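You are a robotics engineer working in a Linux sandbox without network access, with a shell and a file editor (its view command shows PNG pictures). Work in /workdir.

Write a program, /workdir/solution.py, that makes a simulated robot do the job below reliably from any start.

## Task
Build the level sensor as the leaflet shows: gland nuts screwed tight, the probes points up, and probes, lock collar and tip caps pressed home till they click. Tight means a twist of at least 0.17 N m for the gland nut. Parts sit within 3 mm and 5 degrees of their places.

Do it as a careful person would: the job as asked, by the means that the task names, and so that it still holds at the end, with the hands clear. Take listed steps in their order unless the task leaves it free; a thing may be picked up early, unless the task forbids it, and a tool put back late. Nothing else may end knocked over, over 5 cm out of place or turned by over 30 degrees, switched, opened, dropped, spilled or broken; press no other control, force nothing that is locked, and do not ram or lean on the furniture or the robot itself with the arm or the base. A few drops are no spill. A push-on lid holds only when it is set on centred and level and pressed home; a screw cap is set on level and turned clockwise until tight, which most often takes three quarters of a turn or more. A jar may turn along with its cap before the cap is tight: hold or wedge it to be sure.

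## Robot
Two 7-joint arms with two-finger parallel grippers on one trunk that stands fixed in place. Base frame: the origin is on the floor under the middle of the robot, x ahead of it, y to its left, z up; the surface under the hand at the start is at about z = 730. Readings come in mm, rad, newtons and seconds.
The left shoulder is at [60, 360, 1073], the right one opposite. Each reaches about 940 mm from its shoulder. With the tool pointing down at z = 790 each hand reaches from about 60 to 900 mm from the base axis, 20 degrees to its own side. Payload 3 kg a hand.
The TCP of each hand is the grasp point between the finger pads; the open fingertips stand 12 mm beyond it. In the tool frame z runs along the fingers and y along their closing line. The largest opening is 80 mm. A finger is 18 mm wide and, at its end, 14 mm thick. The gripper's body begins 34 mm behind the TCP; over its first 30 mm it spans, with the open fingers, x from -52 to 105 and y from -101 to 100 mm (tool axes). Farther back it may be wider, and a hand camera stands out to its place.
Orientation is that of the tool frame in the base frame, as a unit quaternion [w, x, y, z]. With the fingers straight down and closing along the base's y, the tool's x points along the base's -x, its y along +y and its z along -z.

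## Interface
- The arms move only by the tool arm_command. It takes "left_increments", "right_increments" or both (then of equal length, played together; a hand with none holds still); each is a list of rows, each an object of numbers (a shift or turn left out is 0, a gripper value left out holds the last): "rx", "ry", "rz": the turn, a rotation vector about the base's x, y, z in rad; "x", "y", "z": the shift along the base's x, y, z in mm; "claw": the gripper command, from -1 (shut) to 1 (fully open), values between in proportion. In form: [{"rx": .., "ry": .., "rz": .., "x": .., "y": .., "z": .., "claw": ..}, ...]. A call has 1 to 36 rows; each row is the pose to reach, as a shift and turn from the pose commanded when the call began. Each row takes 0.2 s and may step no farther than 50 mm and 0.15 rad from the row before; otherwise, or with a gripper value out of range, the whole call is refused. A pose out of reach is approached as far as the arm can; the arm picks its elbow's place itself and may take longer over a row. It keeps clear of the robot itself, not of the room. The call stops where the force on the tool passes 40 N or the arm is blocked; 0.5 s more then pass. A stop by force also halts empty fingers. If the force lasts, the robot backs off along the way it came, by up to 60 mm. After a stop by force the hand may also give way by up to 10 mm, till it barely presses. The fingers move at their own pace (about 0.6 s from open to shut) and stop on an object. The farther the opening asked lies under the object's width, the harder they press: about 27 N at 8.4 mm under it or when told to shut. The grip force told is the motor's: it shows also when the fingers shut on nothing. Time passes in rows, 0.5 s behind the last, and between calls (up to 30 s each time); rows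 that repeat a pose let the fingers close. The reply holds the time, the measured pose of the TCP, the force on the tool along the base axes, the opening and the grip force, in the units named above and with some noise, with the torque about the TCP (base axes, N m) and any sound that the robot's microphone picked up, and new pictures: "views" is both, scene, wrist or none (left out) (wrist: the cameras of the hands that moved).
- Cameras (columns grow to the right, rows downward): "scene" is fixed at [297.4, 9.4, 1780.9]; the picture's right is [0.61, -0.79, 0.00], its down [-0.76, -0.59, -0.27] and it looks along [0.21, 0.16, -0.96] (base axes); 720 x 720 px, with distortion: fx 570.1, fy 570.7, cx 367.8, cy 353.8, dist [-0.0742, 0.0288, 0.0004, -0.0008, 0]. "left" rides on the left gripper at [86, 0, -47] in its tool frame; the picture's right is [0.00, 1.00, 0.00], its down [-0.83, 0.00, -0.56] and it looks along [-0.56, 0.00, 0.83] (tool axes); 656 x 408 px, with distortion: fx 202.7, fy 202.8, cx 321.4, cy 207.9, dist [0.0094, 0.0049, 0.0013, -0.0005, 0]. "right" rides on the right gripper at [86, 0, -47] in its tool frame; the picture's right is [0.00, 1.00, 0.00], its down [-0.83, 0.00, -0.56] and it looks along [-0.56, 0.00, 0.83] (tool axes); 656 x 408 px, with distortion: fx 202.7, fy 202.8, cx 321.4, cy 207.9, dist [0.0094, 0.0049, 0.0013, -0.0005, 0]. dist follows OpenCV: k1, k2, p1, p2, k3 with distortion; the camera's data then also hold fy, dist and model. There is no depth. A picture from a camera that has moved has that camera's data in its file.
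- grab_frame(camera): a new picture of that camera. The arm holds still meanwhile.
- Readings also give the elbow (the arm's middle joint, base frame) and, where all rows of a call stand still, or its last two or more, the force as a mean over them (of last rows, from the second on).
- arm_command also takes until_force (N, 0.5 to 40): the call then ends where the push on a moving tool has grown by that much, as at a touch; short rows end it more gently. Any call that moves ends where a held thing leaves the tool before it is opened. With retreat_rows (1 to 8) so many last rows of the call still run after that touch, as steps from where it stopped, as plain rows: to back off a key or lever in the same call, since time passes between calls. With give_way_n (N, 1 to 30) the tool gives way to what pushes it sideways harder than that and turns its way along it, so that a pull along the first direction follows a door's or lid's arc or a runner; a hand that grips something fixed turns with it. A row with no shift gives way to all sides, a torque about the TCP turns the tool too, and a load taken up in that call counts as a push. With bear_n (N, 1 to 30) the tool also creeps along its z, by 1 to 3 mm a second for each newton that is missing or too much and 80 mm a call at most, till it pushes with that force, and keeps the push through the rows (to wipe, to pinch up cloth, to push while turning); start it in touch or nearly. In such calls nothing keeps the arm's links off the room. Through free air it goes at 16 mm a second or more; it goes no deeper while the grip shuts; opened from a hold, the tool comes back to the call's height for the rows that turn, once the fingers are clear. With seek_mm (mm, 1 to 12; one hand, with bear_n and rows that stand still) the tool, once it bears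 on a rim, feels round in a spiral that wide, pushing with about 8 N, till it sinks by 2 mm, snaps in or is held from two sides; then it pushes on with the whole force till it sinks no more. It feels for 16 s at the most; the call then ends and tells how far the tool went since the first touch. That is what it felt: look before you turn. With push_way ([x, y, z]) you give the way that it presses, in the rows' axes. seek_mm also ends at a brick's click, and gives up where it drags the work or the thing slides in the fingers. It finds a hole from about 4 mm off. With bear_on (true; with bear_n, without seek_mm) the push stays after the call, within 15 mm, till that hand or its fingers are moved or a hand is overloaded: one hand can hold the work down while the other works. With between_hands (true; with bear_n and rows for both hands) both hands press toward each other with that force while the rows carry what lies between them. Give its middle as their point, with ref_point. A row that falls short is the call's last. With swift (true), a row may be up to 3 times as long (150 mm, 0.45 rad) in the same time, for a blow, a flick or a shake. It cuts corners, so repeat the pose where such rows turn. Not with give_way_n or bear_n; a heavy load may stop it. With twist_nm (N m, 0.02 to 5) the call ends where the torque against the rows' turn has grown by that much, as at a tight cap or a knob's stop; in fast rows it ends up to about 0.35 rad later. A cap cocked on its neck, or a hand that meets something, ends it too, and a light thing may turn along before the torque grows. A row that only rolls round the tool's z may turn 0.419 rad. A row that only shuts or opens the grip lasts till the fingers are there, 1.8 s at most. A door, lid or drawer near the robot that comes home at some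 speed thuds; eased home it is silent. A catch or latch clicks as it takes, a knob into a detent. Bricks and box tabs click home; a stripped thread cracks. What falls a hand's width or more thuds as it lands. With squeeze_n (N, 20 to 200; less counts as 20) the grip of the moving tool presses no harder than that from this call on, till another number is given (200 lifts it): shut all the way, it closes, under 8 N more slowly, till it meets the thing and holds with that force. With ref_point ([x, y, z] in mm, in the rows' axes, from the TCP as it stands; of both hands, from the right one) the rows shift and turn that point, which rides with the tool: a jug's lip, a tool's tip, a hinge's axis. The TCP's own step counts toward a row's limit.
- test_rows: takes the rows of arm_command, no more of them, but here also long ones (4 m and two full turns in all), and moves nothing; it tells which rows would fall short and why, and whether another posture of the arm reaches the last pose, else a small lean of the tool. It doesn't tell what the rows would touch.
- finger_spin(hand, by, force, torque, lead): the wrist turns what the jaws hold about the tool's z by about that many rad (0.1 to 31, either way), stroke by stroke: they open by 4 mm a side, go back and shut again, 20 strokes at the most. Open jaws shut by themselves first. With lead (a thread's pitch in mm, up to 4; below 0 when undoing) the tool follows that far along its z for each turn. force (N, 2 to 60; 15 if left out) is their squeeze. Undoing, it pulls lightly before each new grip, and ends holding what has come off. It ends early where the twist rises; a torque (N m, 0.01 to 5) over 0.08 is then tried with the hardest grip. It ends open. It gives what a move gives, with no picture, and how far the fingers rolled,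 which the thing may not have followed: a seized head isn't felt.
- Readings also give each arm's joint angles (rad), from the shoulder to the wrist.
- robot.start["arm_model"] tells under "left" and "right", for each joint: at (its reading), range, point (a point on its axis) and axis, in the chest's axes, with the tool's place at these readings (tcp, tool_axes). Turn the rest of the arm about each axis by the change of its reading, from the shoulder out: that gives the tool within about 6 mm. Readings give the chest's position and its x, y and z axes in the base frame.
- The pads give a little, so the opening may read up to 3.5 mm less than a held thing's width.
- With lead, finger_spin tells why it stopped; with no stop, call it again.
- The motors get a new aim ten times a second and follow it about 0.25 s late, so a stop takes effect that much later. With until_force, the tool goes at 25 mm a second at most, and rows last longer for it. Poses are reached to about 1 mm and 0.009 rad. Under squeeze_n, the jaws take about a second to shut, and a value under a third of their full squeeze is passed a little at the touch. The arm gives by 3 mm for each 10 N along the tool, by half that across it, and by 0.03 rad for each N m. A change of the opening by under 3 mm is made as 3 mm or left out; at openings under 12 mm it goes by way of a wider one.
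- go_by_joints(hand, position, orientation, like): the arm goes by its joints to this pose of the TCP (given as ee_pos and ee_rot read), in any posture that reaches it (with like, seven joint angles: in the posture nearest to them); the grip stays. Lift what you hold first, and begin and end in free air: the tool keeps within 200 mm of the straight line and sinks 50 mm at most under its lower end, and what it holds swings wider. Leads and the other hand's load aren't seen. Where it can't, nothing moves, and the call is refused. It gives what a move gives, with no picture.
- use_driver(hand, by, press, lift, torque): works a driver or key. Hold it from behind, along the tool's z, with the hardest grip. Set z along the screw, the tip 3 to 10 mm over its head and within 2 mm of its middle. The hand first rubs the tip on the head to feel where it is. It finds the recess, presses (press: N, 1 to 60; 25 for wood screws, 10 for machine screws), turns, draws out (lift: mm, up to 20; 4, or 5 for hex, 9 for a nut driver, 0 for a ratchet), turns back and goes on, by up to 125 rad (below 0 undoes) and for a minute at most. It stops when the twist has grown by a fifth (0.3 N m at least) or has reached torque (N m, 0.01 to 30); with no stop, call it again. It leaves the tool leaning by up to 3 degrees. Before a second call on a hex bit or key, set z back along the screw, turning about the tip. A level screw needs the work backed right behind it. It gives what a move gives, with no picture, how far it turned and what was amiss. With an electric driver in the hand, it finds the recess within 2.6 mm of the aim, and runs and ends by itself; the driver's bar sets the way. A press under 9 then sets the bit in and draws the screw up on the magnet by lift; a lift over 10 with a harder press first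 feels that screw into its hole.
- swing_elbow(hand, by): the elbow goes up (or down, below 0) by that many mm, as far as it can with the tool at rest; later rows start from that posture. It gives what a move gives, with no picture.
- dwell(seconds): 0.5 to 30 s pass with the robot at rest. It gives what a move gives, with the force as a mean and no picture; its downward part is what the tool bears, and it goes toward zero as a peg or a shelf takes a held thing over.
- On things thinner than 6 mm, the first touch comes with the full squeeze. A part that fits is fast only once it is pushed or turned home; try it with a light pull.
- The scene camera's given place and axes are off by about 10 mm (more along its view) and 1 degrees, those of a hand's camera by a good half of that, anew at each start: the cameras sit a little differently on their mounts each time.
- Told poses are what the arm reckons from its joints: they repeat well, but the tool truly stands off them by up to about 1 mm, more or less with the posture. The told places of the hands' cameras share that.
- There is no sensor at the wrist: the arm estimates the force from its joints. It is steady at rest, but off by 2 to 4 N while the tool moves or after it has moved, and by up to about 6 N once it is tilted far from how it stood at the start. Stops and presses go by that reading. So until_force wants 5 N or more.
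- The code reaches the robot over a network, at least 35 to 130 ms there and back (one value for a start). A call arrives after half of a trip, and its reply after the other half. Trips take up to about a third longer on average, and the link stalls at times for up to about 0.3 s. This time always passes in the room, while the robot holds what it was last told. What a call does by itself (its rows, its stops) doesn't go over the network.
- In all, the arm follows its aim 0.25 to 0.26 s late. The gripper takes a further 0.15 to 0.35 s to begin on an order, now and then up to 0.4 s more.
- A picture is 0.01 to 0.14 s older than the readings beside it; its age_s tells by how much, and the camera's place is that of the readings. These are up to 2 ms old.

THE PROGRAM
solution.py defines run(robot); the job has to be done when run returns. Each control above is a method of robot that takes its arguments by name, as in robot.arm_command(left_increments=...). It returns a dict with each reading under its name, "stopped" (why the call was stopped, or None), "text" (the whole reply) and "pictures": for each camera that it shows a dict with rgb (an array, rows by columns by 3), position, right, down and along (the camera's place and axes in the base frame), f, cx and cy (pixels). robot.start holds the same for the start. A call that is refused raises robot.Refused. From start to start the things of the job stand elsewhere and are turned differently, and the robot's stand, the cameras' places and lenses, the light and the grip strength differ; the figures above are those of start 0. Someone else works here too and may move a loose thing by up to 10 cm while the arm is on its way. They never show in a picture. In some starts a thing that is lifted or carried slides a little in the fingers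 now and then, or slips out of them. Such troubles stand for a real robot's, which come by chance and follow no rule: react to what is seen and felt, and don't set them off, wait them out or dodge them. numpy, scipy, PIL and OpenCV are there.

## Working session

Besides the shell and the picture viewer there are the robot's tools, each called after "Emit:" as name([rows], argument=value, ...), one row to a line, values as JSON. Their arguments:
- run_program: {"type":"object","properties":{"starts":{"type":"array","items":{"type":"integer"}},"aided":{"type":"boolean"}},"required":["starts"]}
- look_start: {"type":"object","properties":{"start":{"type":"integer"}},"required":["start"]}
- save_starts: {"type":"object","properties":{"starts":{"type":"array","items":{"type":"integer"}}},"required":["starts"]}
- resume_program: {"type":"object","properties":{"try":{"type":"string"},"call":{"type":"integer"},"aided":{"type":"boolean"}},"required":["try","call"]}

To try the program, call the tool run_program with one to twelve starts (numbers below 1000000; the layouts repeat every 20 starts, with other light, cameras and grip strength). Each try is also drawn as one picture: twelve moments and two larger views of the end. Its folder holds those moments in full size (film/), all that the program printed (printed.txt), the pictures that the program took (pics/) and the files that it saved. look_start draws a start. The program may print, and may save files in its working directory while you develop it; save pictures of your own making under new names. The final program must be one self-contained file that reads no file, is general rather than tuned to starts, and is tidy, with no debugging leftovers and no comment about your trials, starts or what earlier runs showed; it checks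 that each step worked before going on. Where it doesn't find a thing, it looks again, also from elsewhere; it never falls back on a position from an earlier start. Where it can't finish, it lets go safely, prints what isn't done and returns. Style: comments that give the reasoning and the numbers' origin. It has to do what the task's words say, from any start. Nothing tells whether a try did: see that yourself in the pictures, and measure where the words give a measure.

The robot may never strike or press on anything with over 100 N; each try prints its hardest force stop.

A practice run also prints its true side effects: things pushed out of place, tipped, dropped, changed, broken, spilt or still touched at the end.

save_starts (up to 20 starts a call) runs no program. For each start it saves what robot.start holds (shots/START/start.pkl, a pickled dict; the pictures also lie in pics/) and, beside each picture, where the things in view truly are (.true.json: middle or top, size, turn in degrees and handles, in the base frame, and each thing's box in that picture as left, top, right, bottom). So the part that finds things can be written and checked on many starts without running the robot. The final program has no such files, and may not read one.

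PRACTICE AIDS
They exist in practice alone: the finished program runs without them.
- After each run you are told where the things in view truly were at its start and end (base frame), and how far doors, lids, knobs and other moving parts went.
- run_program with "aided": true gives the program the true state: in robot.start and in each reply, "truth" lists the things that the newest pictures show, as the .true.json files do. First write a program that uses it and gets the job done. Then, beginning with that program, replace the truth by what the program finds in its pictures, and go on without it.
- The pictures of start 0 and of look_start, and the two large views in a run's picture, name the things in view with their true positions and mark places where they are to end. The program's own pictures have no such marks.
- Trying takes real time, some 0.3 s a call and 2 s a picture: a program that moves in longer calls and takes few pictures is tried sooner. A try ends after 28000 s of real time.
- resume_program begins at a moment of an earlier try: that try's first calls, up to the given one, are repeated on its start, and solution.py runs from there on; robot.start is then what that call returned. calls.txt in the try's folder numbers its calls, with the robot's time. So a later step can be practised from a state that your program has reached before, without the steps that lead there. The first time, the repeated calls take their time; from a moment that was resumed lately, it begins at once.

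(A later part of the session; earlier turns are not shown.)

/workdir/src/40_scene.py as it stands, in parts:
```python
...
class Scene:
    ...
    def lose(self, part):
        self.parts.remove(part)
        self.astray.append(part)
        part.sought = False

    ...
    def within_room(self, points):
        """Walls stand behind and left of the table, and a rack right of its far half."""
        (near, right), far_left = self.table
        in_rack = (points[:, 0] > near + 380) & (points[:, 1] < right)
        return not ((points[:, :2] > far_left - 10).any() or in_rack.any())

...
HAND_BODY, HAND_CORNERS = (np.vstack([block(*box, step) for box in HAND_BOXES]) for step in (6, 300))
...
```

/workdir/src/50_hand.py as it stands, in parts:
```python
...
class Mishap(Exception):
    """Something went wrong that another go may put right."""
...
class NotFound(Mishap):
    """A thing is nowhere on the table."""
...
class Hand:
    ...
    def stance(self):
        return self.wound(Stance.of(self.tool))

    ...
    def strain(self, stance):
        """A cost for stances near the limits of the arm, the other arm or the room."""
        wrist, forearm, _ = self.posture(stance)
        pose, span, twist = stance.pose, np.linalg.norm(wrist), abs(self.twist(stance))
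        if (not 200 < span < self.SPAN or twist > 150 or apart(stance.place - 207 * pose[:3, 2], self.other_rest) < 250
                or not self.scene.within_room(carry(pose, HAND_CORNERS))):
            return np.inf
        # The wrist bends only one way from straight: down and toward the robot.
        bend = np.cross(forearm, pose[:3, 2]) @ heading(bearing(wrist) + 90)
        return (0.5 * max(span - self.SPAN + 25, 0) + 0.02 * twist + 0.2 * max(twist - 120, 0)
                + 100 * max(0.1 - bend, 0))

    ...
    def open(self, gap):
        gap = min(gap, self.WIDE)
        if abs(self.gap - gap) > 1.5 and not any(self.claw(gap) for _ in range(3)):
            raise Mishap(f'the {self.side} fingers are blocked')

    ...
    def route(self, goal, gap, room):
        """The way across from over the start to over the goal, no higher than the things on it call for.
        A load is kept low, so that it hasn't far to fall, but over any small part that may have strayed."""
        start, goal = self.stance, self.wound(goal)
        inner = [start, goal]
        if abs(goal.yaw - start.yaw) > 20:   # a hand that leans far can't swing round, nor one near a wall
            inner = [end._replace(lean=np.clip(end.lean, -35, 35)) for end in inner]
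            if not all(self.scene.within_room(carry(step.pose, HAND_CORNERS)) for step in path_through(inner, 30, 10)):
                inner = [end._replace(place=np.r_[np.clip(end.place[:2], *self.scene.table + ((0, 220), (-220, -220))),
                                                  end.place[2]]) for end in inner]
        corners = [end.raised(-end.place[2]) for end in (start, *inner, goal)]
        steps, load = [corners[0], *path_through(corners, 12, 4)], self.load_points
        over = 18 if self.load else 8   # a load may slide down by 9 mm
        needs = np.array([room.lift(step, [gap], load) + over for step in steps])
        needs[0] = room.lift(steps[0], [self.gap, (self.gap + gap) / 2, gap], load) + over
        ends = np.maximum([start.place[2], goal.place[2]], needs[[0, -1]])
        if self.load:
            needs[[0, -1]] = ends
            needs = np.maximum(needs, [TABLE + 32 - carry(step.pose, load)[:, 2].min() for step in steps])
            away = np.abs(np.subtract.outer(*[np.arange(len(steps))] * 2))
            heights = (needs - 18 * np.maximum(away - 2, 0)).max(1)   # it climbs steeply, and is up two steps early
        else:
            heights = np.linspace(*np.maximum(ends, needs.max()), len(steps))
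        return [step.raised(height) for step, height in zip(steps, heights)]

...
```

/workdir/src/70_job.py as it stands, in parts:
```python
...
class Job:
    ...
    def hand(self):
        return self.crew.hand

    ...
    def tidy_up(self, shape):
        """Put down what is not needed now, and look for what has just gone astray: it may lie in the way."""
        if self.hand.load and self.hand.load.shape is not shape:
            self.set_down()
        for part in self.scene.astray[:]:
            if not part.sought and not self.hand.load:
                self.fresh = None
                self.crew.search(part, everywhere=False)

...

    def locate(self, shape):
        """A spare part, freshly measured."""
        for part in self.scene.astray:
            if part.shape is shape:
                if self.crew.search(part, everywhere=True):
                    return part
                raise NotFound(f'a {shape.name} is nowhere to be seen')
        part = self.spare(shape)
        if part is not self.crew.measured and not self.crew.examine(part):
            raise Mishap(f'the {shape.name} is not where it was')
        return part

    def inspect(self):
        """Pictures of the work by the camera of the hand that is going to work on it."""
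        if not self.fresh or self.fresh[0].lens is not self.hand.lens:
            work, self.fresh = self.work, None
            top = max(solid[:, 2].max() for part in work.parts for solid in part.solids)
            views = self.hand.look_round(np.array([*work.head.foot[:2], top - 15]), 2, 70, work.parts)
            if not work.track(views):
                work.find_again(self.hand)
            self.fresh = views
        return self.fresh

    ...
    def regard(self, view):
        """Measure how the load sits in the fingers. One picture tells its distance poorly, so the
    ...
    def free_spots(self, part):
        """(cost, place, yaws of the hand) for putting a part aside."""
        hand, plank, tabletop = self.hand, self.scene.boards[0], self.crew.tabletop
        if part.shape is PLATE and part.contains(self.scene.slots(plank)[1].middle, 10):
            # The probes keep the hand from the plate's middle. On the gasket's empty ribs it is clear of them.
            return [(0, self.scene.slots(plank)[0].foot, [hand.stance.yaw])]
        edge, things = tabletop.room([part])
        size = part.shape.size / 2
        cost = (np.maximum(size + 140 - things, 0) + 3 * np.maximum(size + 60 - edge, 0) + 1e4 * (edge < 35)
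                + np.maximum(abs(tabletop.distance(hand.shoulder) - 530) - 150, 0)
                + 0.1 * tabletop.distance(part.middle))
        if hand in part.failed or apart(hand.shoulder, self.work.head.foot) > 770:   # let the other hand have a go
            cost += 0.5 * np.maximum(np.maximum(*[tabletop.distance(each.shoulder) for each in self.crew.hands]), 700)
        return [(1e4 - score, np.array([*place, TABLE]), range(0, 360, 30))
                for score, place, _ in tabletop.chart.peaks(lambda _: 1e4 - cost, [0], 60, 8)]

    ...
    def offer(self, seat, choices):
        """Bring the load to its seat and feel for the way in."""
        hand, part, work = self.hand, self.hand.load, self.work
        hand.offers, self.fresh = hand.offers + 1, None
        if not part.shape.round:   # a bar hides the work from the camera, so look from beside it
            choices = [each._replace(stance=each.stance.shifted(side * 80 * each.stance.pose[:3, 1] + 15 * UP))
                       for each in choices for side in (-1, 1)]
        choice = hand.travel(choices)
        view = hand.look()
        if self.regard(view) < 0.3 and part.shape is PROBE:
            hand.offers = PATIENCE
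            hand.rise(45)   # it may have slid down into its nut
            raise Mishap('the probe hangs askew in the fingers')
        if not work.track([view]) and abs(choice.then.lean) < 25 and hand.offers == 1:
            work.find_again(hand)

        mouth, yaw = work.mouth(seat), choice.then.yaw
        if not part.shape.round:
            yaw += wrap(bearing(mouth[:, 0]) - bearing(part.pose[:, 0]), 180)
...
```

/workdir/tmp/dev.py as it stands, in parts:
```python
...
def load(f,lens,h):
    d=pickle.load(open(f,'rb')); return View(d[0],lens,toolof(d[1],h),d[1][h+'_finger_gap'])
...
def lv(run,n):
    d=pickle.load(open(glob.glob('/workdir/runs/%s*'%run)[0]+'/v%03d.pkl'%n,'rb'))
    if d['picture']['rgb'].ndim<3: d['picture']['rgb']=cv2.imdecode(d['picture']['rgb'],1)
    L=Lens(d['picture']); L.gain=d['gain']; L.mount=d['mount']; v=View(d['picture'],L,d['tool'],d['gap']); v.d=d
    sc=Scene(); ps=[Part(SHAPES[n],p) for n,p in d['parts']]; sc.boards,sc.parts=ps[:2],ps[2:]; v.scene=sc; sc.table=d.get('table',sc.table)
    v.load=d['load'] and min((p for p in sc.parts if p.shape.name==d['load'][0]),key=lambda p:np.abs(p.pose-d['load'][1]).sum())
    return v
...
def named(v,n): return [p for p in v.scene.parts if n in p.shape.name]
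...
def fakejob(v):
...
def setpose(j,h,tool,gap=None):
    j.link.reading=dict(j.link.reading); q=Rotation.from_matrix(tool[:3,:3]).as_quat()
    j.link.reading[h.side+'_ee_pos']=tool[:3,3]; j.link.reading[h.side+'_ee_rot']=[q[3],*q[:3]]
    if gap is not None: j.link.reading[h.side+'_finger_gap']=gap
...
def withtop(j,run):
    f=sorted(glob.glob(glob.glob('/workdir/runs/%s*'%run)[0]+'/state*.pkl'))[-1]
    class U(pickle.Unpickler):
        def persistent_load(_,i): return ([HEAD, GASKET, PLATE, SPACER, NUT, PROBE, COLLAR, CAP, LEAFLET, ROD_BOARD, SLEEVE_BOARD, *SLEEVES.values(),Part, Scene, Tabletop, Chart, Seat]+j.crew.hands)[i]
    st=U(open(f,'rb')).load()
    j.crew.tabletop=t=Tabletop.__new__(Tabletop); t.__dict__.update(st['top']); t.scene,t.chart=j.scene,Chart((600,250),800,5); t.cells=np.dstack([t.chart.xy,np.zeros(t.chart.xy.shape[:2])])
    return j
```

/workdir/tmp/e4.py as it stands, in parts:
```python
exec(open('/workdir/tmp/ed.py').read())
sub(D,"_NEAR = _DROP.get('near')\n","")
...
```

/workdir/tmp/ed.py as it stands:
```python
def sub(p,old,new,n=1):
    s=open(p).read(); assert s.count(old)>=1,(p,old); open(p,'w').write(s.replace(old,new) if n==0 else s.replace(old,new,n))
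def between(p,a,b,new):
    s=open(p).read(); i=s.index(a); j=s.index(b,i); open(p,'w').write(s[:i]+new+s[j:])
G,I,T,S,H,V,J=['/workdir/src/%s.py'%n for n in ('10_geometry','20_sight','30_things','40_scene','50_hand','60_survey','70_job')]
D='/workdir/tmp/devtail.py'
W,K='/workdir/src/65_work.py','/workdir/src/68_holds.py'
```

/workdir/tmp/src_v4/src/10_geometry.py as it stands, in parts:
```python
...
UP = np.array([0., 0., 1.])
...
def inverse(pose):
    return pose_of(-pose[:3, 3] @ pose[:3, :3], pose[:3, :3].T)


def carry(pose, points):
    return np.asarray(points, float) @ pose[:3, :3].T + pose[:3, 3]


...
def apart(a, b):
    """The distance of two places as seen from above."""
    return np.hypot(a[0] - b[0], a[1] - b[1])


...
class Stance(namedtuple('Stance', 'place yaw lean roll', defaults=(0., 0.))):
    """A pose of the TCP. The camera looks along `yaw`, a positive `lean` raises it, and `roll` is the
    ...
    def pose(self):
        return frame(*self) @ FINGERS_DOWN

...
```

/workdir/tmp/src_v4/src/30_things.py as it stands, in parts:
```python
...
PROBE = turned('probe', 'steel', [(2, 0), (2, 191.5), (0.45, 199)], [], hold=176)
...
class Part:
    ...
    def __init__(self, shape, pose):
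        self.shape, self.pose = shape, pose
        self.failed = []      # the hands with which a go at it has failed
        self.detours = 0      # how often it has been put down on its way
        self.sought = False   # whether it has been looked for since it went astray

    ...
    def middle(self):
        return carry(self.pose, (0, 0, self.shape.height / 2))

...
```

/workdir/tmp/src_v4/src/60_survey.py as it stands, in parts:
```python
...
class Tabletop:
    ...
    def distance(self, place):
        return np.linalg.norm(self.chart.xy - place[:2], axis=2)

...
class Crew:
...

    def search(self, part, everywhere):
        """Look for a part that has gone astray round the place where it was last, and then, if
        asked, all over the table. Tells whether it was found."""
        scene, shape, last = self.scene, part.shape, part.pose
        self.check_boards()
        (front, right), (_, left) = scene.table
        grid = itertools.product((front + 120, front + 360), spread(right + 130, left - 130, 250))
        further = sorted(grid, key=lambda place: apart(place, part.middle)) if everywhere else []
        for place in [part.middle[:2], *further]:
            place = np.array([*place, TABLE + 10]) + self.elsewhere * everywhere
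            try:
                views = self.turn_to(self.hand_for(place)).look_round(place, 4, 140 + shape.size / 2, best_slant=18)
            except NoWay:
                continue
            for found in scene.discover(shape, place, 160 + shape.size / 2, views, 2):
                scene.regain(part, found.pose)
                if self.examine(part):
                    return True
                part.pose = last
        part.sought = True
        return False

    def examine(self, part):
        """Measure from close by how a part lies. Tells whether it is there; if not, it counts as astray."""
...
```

```bash
cd /workdir && cat > tmp/t92.py <<'E'
import glob,re
rows=[]
for f in sorted(glob.glob('/workdir/runs/02[0-9]_start*/log.txt')):
    L=open(f).read().split('\n'); cur=None
    for i,l in enumerate(L):
        if ' take ' in l: cur=l
        if 'regard steady' in l and cur and 'take probe' in cur:
            m=re.search(r'steady ([\d.]+).*err \[(.*)\] truetilt (\d+)',l)
            if not m: m2=re.search(r'steady ([\d.]+)',l); rows.append((float(m2.group(1)),f[14:25],'?','',re.search(r'up (-?\d+)',cur).group(1),'')); continue
            e=[float(x) for x in m.group(2).split()]
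            nxt=next((x for x in L[i+1:i+60] if 'MISHAP' in x or 'snap' in x),'')
            rows.append((float(m.group(1)),f[14:25],int(m.group(3)),e,re.search(r'up (-?\d+)',cur).group(1),'snap' if 'snap' in nxt else nxt.split('MISHAP')[-1][:50]))
rows.sort(key=lambda r:r[0]); print(len(rows))
for r in rows[:34]: print(r)
print('slid:',sorted(round(r[3][2]) for r in rows if r[3] and abs(r[3][2])>3))
E
python tmp/t92.py
```

```text
199
(0.29, '024_start83', 1, [-0.9, -0.0, 38.8], '90', ' in offer the probe hangs askew in the fingers')
(0.32, '026_start80', 34, [21.4, -12.8, 52.3], '97', ' in click the probe on the outer stud did not clic')
(0.35, '026_start86', 14, [-1.3, -22.6, 19.5], '0', ' in click the probe in the middle did not click')
(0.35, '026_start86', 16, [12.0, -22.3, 18.7], '0', ' in click the probe in the middle did not click')
(0.39, '026_start80', 34, [21.2, -11.9, 52.5], '97', ' in click the probe on the outer stud did not clic')
(0.41, '026_start80', 26, [16.9, -9.6, 55.5], '97', ' in click the probe on the outer stud did not clic')
(0.46, '026_start86', 9, [-4.1, -12.1, 22.3], '0', ' in click the probe in the middle did not click')
(0.52, '023_start64', 0, [0.3, 0.4, -1.7], '-83', 'snap')
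(0.62, '024_start97', 180, [0.2, 0.2, -10.5], '83', ' in click the probe on the outer stud did not clic')
(0.62, '024_start97', 180, [-0.1, 0.1, -18.1], '83', ' in click the probe on the outer stud did not clic')
(0.64, '024_start81', 0, [0.4, 0.5, -0.2], '-0', 'snap')
(0.65, '024_start97', 179, [-0.0, -1.3, 2.9], '83', ' in click the probe on the outer stud did not clic')
(0.65, '026_start87', 1, [-0.9, 2.8, -1.3], '71', 'snap')
(0.65, '026_start96', 180, [0.4, 0.6, -0.6], '106', ' in click the probe in the middle did not click')
(0.66, '021_start53', 0, [0.1, -0.4, 0.3], '-0', 'snap')
(0.67, '020_start26', 0, [-0.5, 1.2, -0.1], '0', 'snap')
(0.67, '023_start64', 180, [0.5, 0.7, -17.9], '87', ' in click the probe at the cable gland did not cli')
(0.67, '023_start70', 180, [0.3, -0.2, -18.6], '82', ' in click the probe in the middle did not click')
(0.68, '020_start36', 180, [0.9, 4.3, -0.1], '90', ' in click the probe at the cable gland did not cli')
(0.68, '023_start64', 179, [0.5, -0.7, -10.9], '87', ' in click the probe at the cable gland did not cli')
(0.69, '020_start36', 177, [0.1, 4.6, -16.9], '90', ' in click the probe at the cable gland did not cli')
(0.69, '024_start71', 0, [-0.2, 4.0, -1.5], '95', 'snap')
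(0.69, '026_start96', 179, [0.7, 0.9, -1.4], '106', ' in click the probe in the middle did not click')
(0.7, '020_start32', 0, [-0.6, -0.7, 0.2], '0', 'snap')
(0.7, '023_start66', 1, [0.6, -0.7, 2.1], '-72', 'snap')
(0.7, '026_start52', 0, [-0.2, 0.3, -0.6], '0', 'snap')
(0.71, '020_start36', 179, [0.2, 4.1, -8.5], '90', ' in click the probe at the cable gland did not cli')
(0.72, '020_start42', 0, [0.2, 0.1, 0.2], '-0', 'snap')
(0.72, '026_start96', 2, [0.3, 0.3, 0.7], '82', 'snap')
(0.73, '023_start70', 180, [-0.7, -0.6, -10.2], '82', ' in click the probe in the middle did not click')
(0.74, '023_start70', 179, [-0.4, -0.6, 0.6], '82', ' in click the probe in the middle did not click')
(0.74, '026_start48', 0, [0.2, -0.7, 0.4], '-0', 'snap')
(0.74, '026_start86', 0, [-0.1, -0.1, -1.6], '90', 'snap')
(0.75, '020_start35', 0, [0.5, -0.6, -0.4], '-0', 'snap')
slid: [-19, -19, -18, -18, -17, -12, -11, -10, -10, -8, 19, 20, 22, 39, 52, 52, 56]
```

```bash
cd /workdir && for s in 48 52 80 86 87 96; do echo "--- $s"; grep -v 'test:' runs/026_start$s/log.txt | grep -v 'best 0\|swing_el' | grep -B5 -A1 'passe\|blocked\|40 N' | cut -c1-190 | sed 's/ q \[.*//' | head -16; done
```

```text
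--- 48
 159.0 #126   plan left gasket 17 130
 159.0 #126   plan right gasket 0 inf
 159.0 #126   pick gasket [572.5 289.3 732. ] t0 
 164.4 #131   look v031 left [535.7 313.3 764.6] -33 0
 164.4 #131     fit(pick) 0.87 gasket d [ 0.2 -0.2  0. ] 
 167.4 #135     arm_command 8 [536.5, 313.3, 742.3] [-1.2, -0.5, 1.0] 52.2 stopped in row 7 (left hand): the force on the tool passed its limit at 40 N (the readings are from after the stop)
 171.2 #136   take gasket [573.1 289.8 732. ] t0 left gap 39.2 stance [536.5 313.2 742.3] -33 0 0 grip [-43.5   0.   12.2] up 0
--- 52
 112.1 #92   look v021 left [420.3 163.9 829.5] -0 0
 112.1 #92   regard steady 0.60 z 0.77 free 0.77 dfoot [ 0.2  0.6 -0.8] dlean 0.1 err [-0.5 -0.5 -0.1] truetilt 0
 112.1 #92   track True [420.9 244.4 730. ] 0.1
 117.3 #97     arm_command 6 [420.7, 244.0, 800.4] [0.1, 1.6, -0.8] 39.7 stopped in row 8 (left hand): TOUCH  
 124.9 #102   lay 
 126.2 #104     arm_command 0 [421.0, 244.4, 786.9] [-0.5, 1.2, 2.8] 44.6 stopped in row 1 (left hand): the force on the tool passed its limit at 40 N (the readings are from after the stop);
 128.4 #105   release [420.9 244.5 786.9] 1 0
--- 80
  63.8 #45   plan left sensor head 18 2
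  63.8 #45   pick sensor head [603.7 274.7 751.5] t0 
  68.0 #49   look v013 left [603.6 274.9 790.3] -13 0
  68.0 #49     fit(pick) 0.58 sensor head d [-0.2  0.2  0. ] 
  74.5 #54   take sensor head [603.5 274.8 751.5] t0 left gap 76.0 stance [603.6 274.9 767.6] -13 -0 0 grip [ 0.2 -0.1 37.6] up -0
  79.2 #59     arm_command 7 [471.4, 185.4, 768.2] [-0.3, 0.6, -5.5] 76.0 stopped in row 8 (left hand): the force on the tool passed its limit at 40 N (the readings are from after the stop);
  82.5 #60   release [471.2 185.3 768.1] 0 -0
--
1817.2 #1098   look v204 left [ 482.9  159.7 1018.9] -75 -0
1817.2 #1098   track True [474.8 183.8 730. ] -0.7
1817.2 #1098   found_in None clicks 2 0
1817.2 #1098   plan left probe 4 62
1817.2 #1098   pick probe [540.8  98.5 754. ] t76 
1826.2 #1105     arm_command 0 [605.5, 69.3, 841.4] [-1.5, -2.2, 2.4] 11.3 stopped in row 3 (left hand): the arm was blocked (hand on something outside); the commanded pose is now the measur
1827.2 #1105 MISHAP in follow the left arm was stopped: stopped in row 3 (left hand): the arm was blocked (hand on something outside); the commanded pose is now the measured one
1827.2 #1105 == probe on the outer stud go 7 
--- 86
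1290.7 #764   plan left probe 20 40
1290.7 #764   plan right probe 4 63
1290.7 #764   pick probe [346.6 222.9 732. ] t90 
1301.6 #771   look v117 left [402.2 255.2 765.1] -150 0
1301.6 #771     fit(pick) 0.55 probe d [-1.   0.1  0. ] 
1304.4 #775     arm_command 8 [400.8, 255.1, 742.3] [-0.8, 0.3, -1.2] 15.5 stopped in row 7 (left hand): the force on the tool passed its limit at 40 N (the readings are from after the stop)
1307.7 #776   take probe [345.7 222.9 732. ] t90 left gap 2.9 stance [400.7 255.1 742.3] -150 0 -0 grip [-163.2    0.    10.2] up 90
--- 87
 110.7 #82   look v021 left [511.8 273.3 833.9] -75 -0
 110.7 #82   plan left sensor head 18 2
 110.7 #82   pick sensor head [506.6 297.  751.5] t0 
 114.2 #86   look v022 left [506.  297.3 790.2] -110 -0
 114.2 #86     fit(pick) 0.37 sensor head d [-0.1  0.5  0. ] 
 119.2 #91     arm_command 0 [505.7, 297.7, 767.6] [0.6, -0.4, -0.7] 76.0 stopped in row 1 (left hand): the force on the tool passed its limit at 40 N (the readings are from after the stop);
 121.1 #92 MISHAP in take the fingers did not shut on the sensor head
--- 96
 164.8 #127   found_in None clicks 0 0
 164.8 #127   plan left gasket 25 16
 164.8 #127   pick gasket [534.4 257.5 732. ] t0 
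 170.8 #132   look v031 left [534.4 257.  763.9] -40 0
 170.8 #132     fit(pick) 0.78 gasket d [ 0.9 -0.3  0. ] 
 173.9 #136     arm_command 8 [535.1, 257.3, 742.5] [0.4, 0.6, -0.6] 51.7 stopped in row 7 (left hand): the force on the tool passed its limit at 40 N (the readings are from after the stop);
 177.7 #137   take gasket [535.2 257.1 732. ] t0 left gap 39.1 stance [535.  257.3 742.4] -40 0 0 grip [-0.3  0.  12.4] up 0
```

```bash
cd /workdir && grep -v 'test:' runs/026_start80/log.txt | grep -v 'best 0.[0-3]\|TOUCH  $' | awk '$1>1380 && $1<1900' | grep -v 'look v' | cut -c1-170 | sed 's/ q \[.*//' | head -70
```

```text
1385.9 #782   ends 0.20 probe [474.  162.8 784.1] t90 err [63.  46.8 17.1] truetilt 112 flip
1425.2 #812   best 0.68 probe [472.3  72.8 796.2] t132 err [ 61.3 -43.2  29.2] truetilt 112
1425.2 #812   best 0.48 probe [508.6  34.9 805.6] t131 err [ 97.6 -81.1  38.6] truetilt 112
1425.2 #812   best 0.60 probe [488.   59.6 801.8] t132 err [ 77.  -56.4  34.8] truetilt 112
1477.2 #845     swing_elbow 0 [330.4, -380.1, 1100.8] [-2.5, 1.8, -1.5] 80.0 None  
1496.2 #857   best 0.41 probe [502.  211.4 855. ] t121 err [-13.   25.4 -10. ] truetilt 0
1534.1 #885   best 0.55 probe [417.2  48.  742.1] t107 err [  6.2 -68.  -24.9] truetilt 112
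1544.5 #894   best 0.53 probe [419.2  48.7 741.9] t109 err [  8.2 -67.3 -25.1] truetilt 112
1556.7 #903     swing_elbow 0 [358.1, 92.6, 941.9] [-3.7, -0.2, 0.2] 80.0 None  
1570.0 #914   ends 0.45 probe [417.6  61.4 746.4] t109 err [  6.6 -54.6 -20.6] truetilt 112 
1570.0 #914   plan right probe 60 23
1570.0 #914   pick probe [417.6  61.4 746.4] t109 
1575.8 #920     fit(pick) 0.48 probe d [-0.6  0.3  0. ] 
1581.6 #925   take probe [417.6  61.8 746.4] t109 right gap 2.7 stance [415.9  76.  756.3] 97 -12 0 grip [-82.6   0.   -6.1] up 97
1581.6 #925   offer 
1589.9 #930   regard steady 0.41 z 0.00 free 0.00 dfoot [-0.  -0.1  0.3] dlean 0.1 err [16.9 -9.6 55.5] truetilt 26
1589.9 #930   track True [469.5 184.8 730. ] 0.7
1596.5 #935   click 
1606.1 #940 MISHAP in click the probe on the outer stud did not click
1606.1 #940 == probe on the outer stud go 2 
1606.1 #940   offer 
1608.9 #945   regard steady 0.32 z 0.00 free 0.00 dfoot [-0.   0.5  0.2] dlean 0.1 err [ 21.4 -12.8  52.3] truetilt 34
1608.9 #945   track True [469.5 184.8 730. ] 0.7
1615.5 #950   click 
1624.9 #955 MISHAP in click the probe on the outer stud did not click
1624.9 #955 == probe on the outer stud go 3 
1624.9 #955   offer 
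1627.6 #960   regard steady 0.39 z 0.00 free 0.00 dfoot [-0.  -0.   0.1] dlean 0.1 err [ 21.2 -11.9  52.5] truetilt 34
1627.6 #960   track True [469.5 184.8 730. ] 0.7
1632.3 #963   click 
1641.1 #968 MISHAP in click the probe on the outer stud did not click
1641.1 #968 == probe on the outer stud go 4 
1641.1 #968   set_down 
1653.2 #974   release [ 802.9 -133.5  765.4] 180 8
1653.2 #974 == probe on the outer stud go 5 
1664.9 #982   track True [477.  184.5 730. ] -0.4
1664.9 #982   found_in None clicks 2 0
1678.1 #992   best 0.43 probe [ 814.  -134.7  732. ] t90 err [31.  -1.7  0. ] truetilt 90
1696.5 #1020   ends 0.57 probe [ 782.5 -134.8  732. ] t90 err [-0.5 -1.8  0. ] truetilt 90 
1696.5 #1020   plan right probe 60 32
1696.5 #1020   plan left probe 0 inf
1696.5 #1020   pick probe [ 782.5 -134.8  732. ] t90 
1707.9 #1025     fit(pick) 0.57 probe d [-1.2  1.4  0. ] 
1714.2 #1030   take probe [ 781.3 -133.2  732. ] t90 right gap 2.7 stance [ 787.6 -133.2  743. ] 180 0 -0 grip [-105.8    0.    10.8] up 90
1714.2 #1030   offer 
1716.9 #1034     INJECTED DROP probe [529.2, 95.5, 968.9]
1724.1 #1035 MISHAP in follow the probe slipped out of the fingers
1724.1 #1035 == probe on the outer stud go 6 
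1724.1 #1035   search probe [528.2  95.9 956.3] t65 {'everywhere': False}
1753.3 #1057   best 0.77 probe [537.4  99.9 750.9] t103 err [-3.6 -0.1 -5.1] truetilt 76
1753.3 #1057   best 0.48 probe [397.1 158.6 815.3] t142 err [-78.9 -27.4 -49.7] truetilt 0
1753.3 #1057   best 0.45 probe [468.7 210.6 775.5] t90 err [ -7.3  24.6 -89.5] truetilt 0
1777.5 #1071   best 0.66 probe [535.9 100.7 752.7] t104 err [-5.1  0.7 -3.3] truetilt 76
1804.9 #1089     swing_elbow 0 [378.8, 140.8, 942.3] [-0.5, -0.4, -0.2] 80.0 None  
1809.5 #1091   ends 1.32 probe [540.8  98.5 754. ] t76 err [-0.2 -1.5 -2. ] truetilt 76 flip
1817.2 #1098   track True [474.8 183.8 730. ] -0.7
1817.2 #1098   found_in None clicks 2 0
1817.2 #1098   plan left probe 4 62
1817.2 #1098   pick probe [540.8  98.5 754. ] t76 
1826.2 #1105     arm_command 0 [605.5, 69.3, 841.4] [-1.5, -2.2, 2.4] 11.3 stopped in row 3 (left hand): the arm was blocked (hand on something outside); the commanded po
1827.2 #1105 MISHAP in follow the left arm was stopped: stopped in row 3 (left hand): the arm was blocked (hand on something outside); the commanded pose is now the measu
1827.2 #1105 == probe on the outer stud go 7 
1836.4 #1113   track True [475.  184.4 730. ] -0.8
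1836.4 #1113   found_in None clicks 2 0
1856.6 #1127   best 0.53 probe [538.7 100.7 755.4] t104 err [-2.3  0.7 -0.6] truetilt 76
1888.4 #1146     swing_elbow 0 [381.4, 140.9, 941.9] [1.0, -1.0, -1.9] 79.6 None  
1893.0 #1148   ends 1.07 probe [540.  100.1 755.8] t76 err [-1.   0.1 -0.2] truetilt 76 flip
1893.0 #1148   plan left probe 6 53
1893.0 #1148   plan right probe 60 39
1893.0 #1148   pick probe [540.  100.1 755.8] t76 
```

```bash
cd /workdir && cat > tmp/e5.py <<'E'
exec(open('/workdir/tmp/ed.py').read())
sub(H,'''        if (not 200 < span < self.SPAN or twist > 150 or apart(stance.place - 207 * pose[:3, 2], self.other_rest) < 250
                or not self.scene.within_room(carry(pose, HAND_CORNERS))):
            return np.inf
''','''        crowding = 260 - apart(stance.place - 207 * pose[:3, 2], self.other_rest)   # under it, this one couldn't rise
        if not (200 < span < self.SPAN and twist <= 150 and crowding < 80
                and self.scene.within_room(carry(pose, HAND_CORNERS))):
            return np.inf
''')
sub(H,'''                + 100 * max(0.1 - bend, 0))''','''                + 100 * max(0.1 - bend, 0) + max(crowding, 0))''')
sub(H,'''   # under it, this one couldn't rise''','''   # the other hand bars the way up''')
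sub(J,'''                + 0.1 * tabletop.distance(part.middle))
''','''                + 3 * np.maximum(270 - tabletop.distance(hand.other_rest), 0) + 0.1 * tabletop.distance(part.middle))
''')
sub(J,'''[0], 60, 8)]''','''[0], 60, 8 + 2 * part.detours)]''')
sub(J,'''        if self.regard(view) < 0.3 and part.shape is PROBE:
''','''        if self.regard(view) < 0.49 and part.shape is PROBE:   # one that hangs straight scores 0.6 to 0.85
''')
sub(H,'''        over = 18 if self.load else 8   # a load may slide down by 9 mm
''','''        # A load may slide down in the fingers by 9 mm, a probe by 25.
        over = 8 if not self.load else 35 if self.load.shape is PROBE else 18
''')
between(J,'''    def locate(self''','''    def inspect''','''    def locate(self, shape):
        """A spare part, freshly measured. One that has gone astray comes first, till it has been sought everywhere."""
        spare = self.spare(shape)
        for part in self.scene.astray:
            if part.shape is shape and not (spare and part.sought == 'everywhere'):
                if self.crew.search(part, 'everywhere'):
                    return part
                raise NotFound(f'a {shape.name} is nowhere to be seen')
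        if spare is not self.crew.measured and not self.crew.examine(spare):
            raise Mishap(f'the {shape.name} is not where it was')
        return spare

''')
sub(J,"self.crew.search(part, everywhere=False)","self.crew.search(part, 'nearby')")
sub(V,'''    def search(self, part, everywhere):
        """Look for a part that has gone astray round the place where it was last, and then, if
        asked, all over the table. Tells whether it was found."""
        scene, shape, last = self.scene, part.shape, part.pose
''','''    def search(self, part, where):
        """Look for a part that has gone astray: 'nearby', round the place where it was last,
        or from there on 'everywhere'. Tells whether it was found."""
        scene, shape, last, everywhere = self.scene, part.shape, part.pose, where == 'everywhere'
''')
sub(V,"part.sought = True","part.sought = where")
sub(S,"part.sought = False","part.sought = None")
sub(T,"self.sought = False   # whether it has been looked for since it went astray","self.sought = None    # where it has been looked for since it went astray")
E
python tmp/e5.py; awk 'length>120' src/*.py; cat > tmp/t93.py <<'E'
exec(open('/workdir/tmp/dev.py').read())
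v=lv('026_start99',168); j=withtop(fakejob(v),'026_start99')
cap=[p for p in named(v,'cap') if p.middle[2]<750][0]; h=j.hand
setpose(j,h,Stance(np.array([529.9,135.8,743.]),-95).pose,21.3); h.load=cap; h.grip=inverse(h.tool)@cap.pose; h.load_width=22
cap.failed=[h]
for c,s,_ in j.free_spots(cap): print('%.0f'%c,s,'%.0f'%min(h.strain(Stance(s+UP*12,y)) for y in range(0,360,30)))
E
python tmp/t93.py; cat src/20_sight.py
```

```text
455 [660. 195. 730.] 0
471 [595. 195. 730.] 0
475 [500. 185. 730.] 0
475 [420. 185. 730.] 4
488 [675. 255. 730.] 0
514 [ 535. -205.  730.] 0
516 [675. 315. 730.] 0
519 [435. 430. 730.] 7
# ---------------------------------------------------------------------------
# Seeing. Colours say roughly where a thing is; its outlines say exactly.
# ---------------------------------------------------------------------------

TABLE_RGB = np.array([100., 118., 98.])   # every camera is balanced to show the table so


def ramp(value, none, full):
    return np.clip((value - none) / (full - none), 0, 1)


def hue_near(view, red, blue, red_reach, blue_reach):
    off = np.hypot((view.red - red) / red_reach, (view.blue - blue) / blue_reach)
    return ramp(off, 1.4, 0.6)


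def glint(view):
    """Thin light lines: a probe that has fallen mirrors the ceiling. Table and wood are alike in this mix."""
    pale = cv2.GaussianBlur(view.rgb[..., ::2].min(2), (0, 0), 0.6)
    return ramp(cv2.morphologyEx(pale, cv2.MORPH_TOPHAT, cv2.getStructuringElement(cv2.MORPH_ELLIPSE, (11, 11))), 6, 30)


def black(view):
    """Dark and colourless. Wood in the hand's shadow comes close to that, but is no darker than what is round it."""
    shade = view.light / cv2.morphologyEx(view.light, cv2.MORPH_CLOSE, np.ones((21, 21)))
    not_table = np.maximum(ramp(view.red, -0.12, -0.03), ramp(view.light, 0.3, 0.18))
    not_wood = np.maximum(ramp(view.blue, -0.4, -0.28), ramp(shade, 0.75, 0.55))
    dull = ramp(view.red, 0.55, 0.35) * ramp(view.blue, -0.8, -0.55)
    return ramp(view.light, 0.68, 0.45) * dull * not_table * not_wood


# How much each pixel looks like a material, from 0 to 1. red and blue are
# log(R/G) and log(B/G), which shade hardly changes; light is G over the table's G.
LOOKS = {
    'table': lambda v: hue_near(v, -0.17, -0.18, 0.11, 0.11) * ramp(v.light, 0.35, 0.55),
    'wood': lambda v: hue_near(v, 0.21, -0.43, 0.14, 0.17) * ramp(v.light, 0.5, 0.7),
    'white': lambda v: hue_near(v, 0.02, -0.07, 0.14, 0.15) * ramp(v.light, 0.9, 1.2),
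    'steel': lambda v: hue_near(v, 0.02, -0.1, 0.11, 0.17) * ramp(v.light, 0.3, 0.5),
    'glint': glint,
    'blue': lambda v: ramp(v.blue - v.red, 0.15, 0.4),
    'rust': lambda v: hue_near(v, 0.8, -0.37, 0.3, 0.3),
    'brass': lambda v: (np.maximum(ramp(v.blue, -0.5, -0.65), ramp(v.blue, -0.2, -0.3) * ramp(v.light, 1.6, 1.8))
                        * ramp(v.red, -0.28, -0.15) * ramp(v.red + 0.35 * v.blue, 0.22, 0.12)),
    'orange': lambda v: ramp(v.red + 0.35 * v.blue, 0.09, 0.18) * ramp(v.blue, -0.5, -0.62),
    'yellow': lambda v: ramp(v.blue, -0.65, -1.15) * ramp(abs(v.red - 0.25), 0.35, 0.2),
    'red': lambda v: ramp(v.red, 0.6, 1.0) * ramp(v.blue, -0.85, -0.6),
    'green': lambda v: ramp(v.red, -0.27, -0.48) * ramp(v.blue, -0.27, -0.48),
    'black': black,
}

# The mix of R, G and B that is higher inside an outline than around it. A mix is
# linear, so blur doesn't move the edge. None takes any step in colour.
EDGES = {
    'wood': (1, -1, 0), 'blue': (-1, 0, 1), 'black': (-0.4, -0.4, -0.2), 'white': (0, 0, 1),
    'rust': (1, -1, 0), 'orange': (1, -1, 0), 'red': (1, -1, 0), 'green': (-1, 0.7, -0.3),
    'yellow': (0.4, 0.4, -1), 'stud': (1, 0, -1), 'hole': (-0.4, -0.4, -0.2), 'steel': None, 'brass': None,
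}


class Lens:
    """What is learnt about one hand's camera and holds for all its pictures."""

    def __init__(self, picture):
        self.matrix = np.array([[picture['f'], 0, picture['cx']], [0, picture['fy'], picture['cy']], [0, 0, 1.]])
        self.size = picture['rgb'].shape[1::-1]
        self.maps = cv2.initUndistortRectifyMap(self.matrix, np.array(picture['dist'], float), None,
                                                self.matrix, self.size, cv2.CV_32FC1)
        self.gain = np.ones(3)
        self.mount = np.zeros(6)   # from the told place of the camera to the true one


class View:
    """An undistorted picture, with the pose and the opening of the hand that took it."""

    def __init__(self, picture, lens, tool, gap):
        self.lens, self.tool, self.gap = lens, tool, gap
        self.told = pose_of(picture['position'], np.array([picture[k] for k in ('right', 'down', 'along')]).T)
        self.raw = cv2.remap(picture['rgb'].astype(np.float32), *lens.maps, cv2.INTER_CUBIC,
                             borderMode=cv2.BORDER_REPLICATE).clip(0, 255)
        self.balance()

    def balance(self):
        self.rgb = self.raw * self.lens.gain.astype(np.float32)
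        r, g, b = cv2.split(cv2.GaussianBlur(self.rgb, (0, 0), 0.6) + 4)   # the 4 calms the grain in the dark
        self.red, self.blue, self.light = np.log(r / g), np.log(b / g), g / (TABLE_RGB[1] + 4)
        self.looks = {}

    def look(self, material):
        if material not in self.looks:
            self.looks[material] = LOOKS[material](self).astype(np.float32)
        return self.looks[material]

    def colours(self, pixels):
        return np.stack([sample(self.rgb[..., i], pixels) for i in range(3)], -1)

    def camera(self, mount=None):
        return self.told @ nudge(self.lens.mount if mount is None else mount)

    def project(self, points, mount=None):
        seen = carry(inverse(self.camera(mount)), points)
        seen[..., 2] = np.maximum(seen[..., 2], 5)
        return (seen @ self.lens.matrix.T)[..., :2] / seen[..., 2:]

    def paint(self, mask, points, value, rim=0):
        pixels = np.clip(self.project(points), -4000, 4000)
        hull = cv2.convexHull(np.round(pixels * 8).astype(np.int32))
        cv2.fillConvexPoly(mask, hull, value, cv2.LINE_8, 3)
        if rim:
            cv2.polylines(mask, [hull], True, value, 2 * rim, cv2.LINE_8, 3)

    def clear_of(self, pieces=(), fingers=True):
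        """The mask of the pixels that show neither the hand nor these convex pieces."""
        mask = np.zeros(self.rgb.shape[:2], np.uint8)
        mask[5:-26, 7:-7] = 1   # the rims are made up by undistorting; the palm shows in the last rows
        for box in finger_boxes(self.gap) if fingers else ():
            self.paint(mask, carry(self.tool, block(*box)), 0, 3)
        for piece in pieces:
            self.paint(mask, piece, 0, 2)
        return mask


def sample(image, pixels):
    return map_coordinates(image, [pixels[..., 1], pixels[..., 0]], order=1, mode='constant')


def likeness(material, points, views, masks, unseen=0.):
    """How much the points, a grid or a list of rows of them, look like the material in the views that show
    them. A thing that is nearer or farther falls on other points in each view, and so fades."""
    total = count = 0
    for view, mask in zip(views, masks):
        pixels = view.project(points).astype(np.float32)
        shown = cv2.remap(mask, pixels, None, cv2.INTER_NEAREST)
        total = total + shown * cv2.remap(view.look(material), pixels, None, cv2.INTER_LINEAR)
        count = count + shown
    return np.where(count, total / np.maximum(count, 1 + (len(views) > 2)), unseen).astype(np.float32)


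Marks = namedtuple('Marks', 'first second share normal edge strong')


def trace(view, mask, pixels, material, reach):
    """Walk round the convex outline of `pixels` and find the picture's edge
    within `reach` pixels of each step."""
    hull = cv2.convexHull(pixels.astype(np.float32), returnPoints=False)[:, 0]
    after = np.roll(hull, -1)
    sides = pixels[after] - pixels[hull]
    lengths = np.linalg.norm(sides, axis=1) + 1e-9
    ends = np.cumsum(lengths)
    count = int(np.clip(ends[-1] / 2, 12, 300))
    walked = (np.arange(count) + 0.5) * ends[-1] / count
    side = np.searchsorted(ends, walked)
    share = 1 - ((ends[side] - walked) / lengths[side])[:, None]
    spots = pixels[hull[side]] + share * sides[side]
    normals = sides[side][:, ::-1] * (1, -1) / lengths[side][:, None]
    shown = sample(mask, spots) > 0
    side, share, spots, normals = side[shown], share[shown], spots[shown], normals[shown]

    offsets = np.arange(-reach - 1.25, reach + 1.3, 0.5)
    across = spots[:, None] + offsets[:, None] * normals[:, None]
    colours = view.colours(across)
    steps, offsets = colours[:, :-3] - colours[:, 3:], offsets[:-3] + 0.75
    steps = np.linalg.norm(steps, axis=2) if EDGES[material] is None else steps @ EDGES[material]
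    likely = steps * np.exp(-0.5 * (offsets / reach) ** 2)
    if material in LOOKS:   # an edge that has the right colour inside it, and there only, comes first
        inside, outside = (sample(view.look(material), spots[:, None] + (offsets + by)[:, None] * normals[:, None])
                           for by in (-1.5, 2))
        likely *= (0.3 + inside) * (1.2 - outside)
    best = np.argmax(likely[:, 1:-1], axis=1) + 1
    before, peak, behind = (steps[np.arange(len(best)), best + i] for i in (-1, 0, 1))
    between = np.clip(0.5 * (before - behind) / np.minimum(before - 2 * peak + behind, -1e-6), -1, 1)
    edges = spots + (offsets[best] + 0.5 * between)[:, None] * normals
    return Marks(hull[side], after[side], share, normals, edges, peak > 6)   # the grain makes steps of up to 6


def adjust(outlines, doubt, views, masks, reaches=(6, 3, 2, 2)):
    """Find the numbers x for which outlines(x, view), a list of (pixels, material), lie on
    the edges in the views. x is expected within `doubt` of zero. Also returns how
    well the outlines in sight lie on an edge, from 0 to 1."""
    free = np.diag(np.array(doubt, float))[np.nonzero(doubt)]
    scaled = np.zeros(len(free))
    for reach in reaches:
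        marks = [[trace(view, mask, pixels, material, reach) for pixels, material in outlines(scaled @ free, view)]
                 for view, mask in zip(views, masks)]
        strong = np.concatenate([mark.strong for row in marks for mark in row])

        def misses(scaled):
            return np.concatenate([
                ((pixels[m.first] * (1 - m.share) + pixels[m.second] * m.share - m.edge) * m.normal).sum(1)
                for view, row in zip(views, marks) for (pixels, _), m in zip(outlines(scaled @ free, view), row)])

        miss = misses(scaled)
        slopes = np.array([(misses(scaled + probe) - miss) / 0.01 for probe in 0.01 * np.eye(len(free))]).T
        step = np.zeros(len(free))
        for _ in range(6):
            weights = strong / (1 + ((miss + slopes @ step) / (0.25 * reach)) ** 2)   # other things' edges count little
            step = -np.linalg.solve(slopes.T @ (slopes * weights[:, None]) + np.eye(len(free)),
                                    slopes.T @ (weights * miss) + scaled)
        scaled = scaled + step
    on_edge = strong / (1 + misses(scaled) ** 2)
    return scaled @ free, on_edge.sum() / max(len(on_edge), 20)


class Chart:
    """A square grid laid over the table, onto which pictures are thrown."""

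    def __init__(self, middle, reach, step):
        self.step = step
        line = np.arange(-reach, reach + step / 2, step)
        self.xy = np.stack(np.meshgrid(middle[0] + line, middle[1] + line, indexing='ij'), -1)

    def of(self, material, height, views, masks, unseen=0.):
        """How much each cell looks like the material if it lies at this height."""
        cells = np.dstack([self.xy, np.broadcast_to(height, self.xy.shape[:2])])
        return likeness(material, cells, views, masks, unseen)

    def cover(self, layer, yaw, length, width, ahead=0.):
        """The mean of the layer under a rectangle that is turned by yaw, for each cell."""
        half = int((abs(ahead) + np.hypot(length, width) / 2) / self.step) + 1
        along, across = carry(frame(yaw=-yaw), np.dstack([*np.mgrid[-half:half + 1, -half:half + 1] * self.step,
                                                          np.zeros((2 * half + 1,) * 2)])).transpose(2, 0, 1)[:2]
        kernel = (ramp(abs(along - ahead) - length / 2, self.step / 2, -self.step / 2)
                  * ramp(abs(across) - width / 2, self.step / 2, -self.step / 2))
        return cv2.filter2D(layer, -1, (kernel / kernel.sum()).astype(np.float32), borderType=cv2.BORDER_CONSTANT)

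    def patch(self, layer, yaw, length, width, rim):
        """How much more the layer holds in a rectangle than in a rim round it, up to 1."""
        share = length * width / ((length + 2 * rim) * (width + 2 * rim))
        inner = self.cover(layer, yaw, length, width)
        return inner - (self.cover(layer, yaw, length + 2 * rim, width + 2 * rim) - share * inner) / (1 - share)

    def peaks(self, score, yaws, spacing, count=1):
        """The best (score, place, yaw) of score(yaw), at least `spacing` apart."""
        scores = np.array([score(yaw) for yaw in yaws])
        best, found = scores.max(0), []
        for _ in range(count):
            cell = np.unravel_index(np.argmax(best), best.shape)
            found.append((best[cell], self.xy[cell], yaws[np.argmax(scores[:, cell[0], cell[1]])]))
            best = np.where(np.linalg.norm(self.xy - self.xy[cell], axis=2) < spacing, -9, best)
        return found


def finger_boxes(gap):
    """Each finger's end, its slant and its root as (xs, ys, zs) in tool axes."""
    steps = [((0, 14.3), (-6, 12)), ((7, 23), (-14, -6)), ((13, 32), (-34, -14))]
    return [((-9.5, 9.5), sorted(side * (gap / 2 + y) for y in ys), zs) for ys, zs in steps for side in (-1, 1)]
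```

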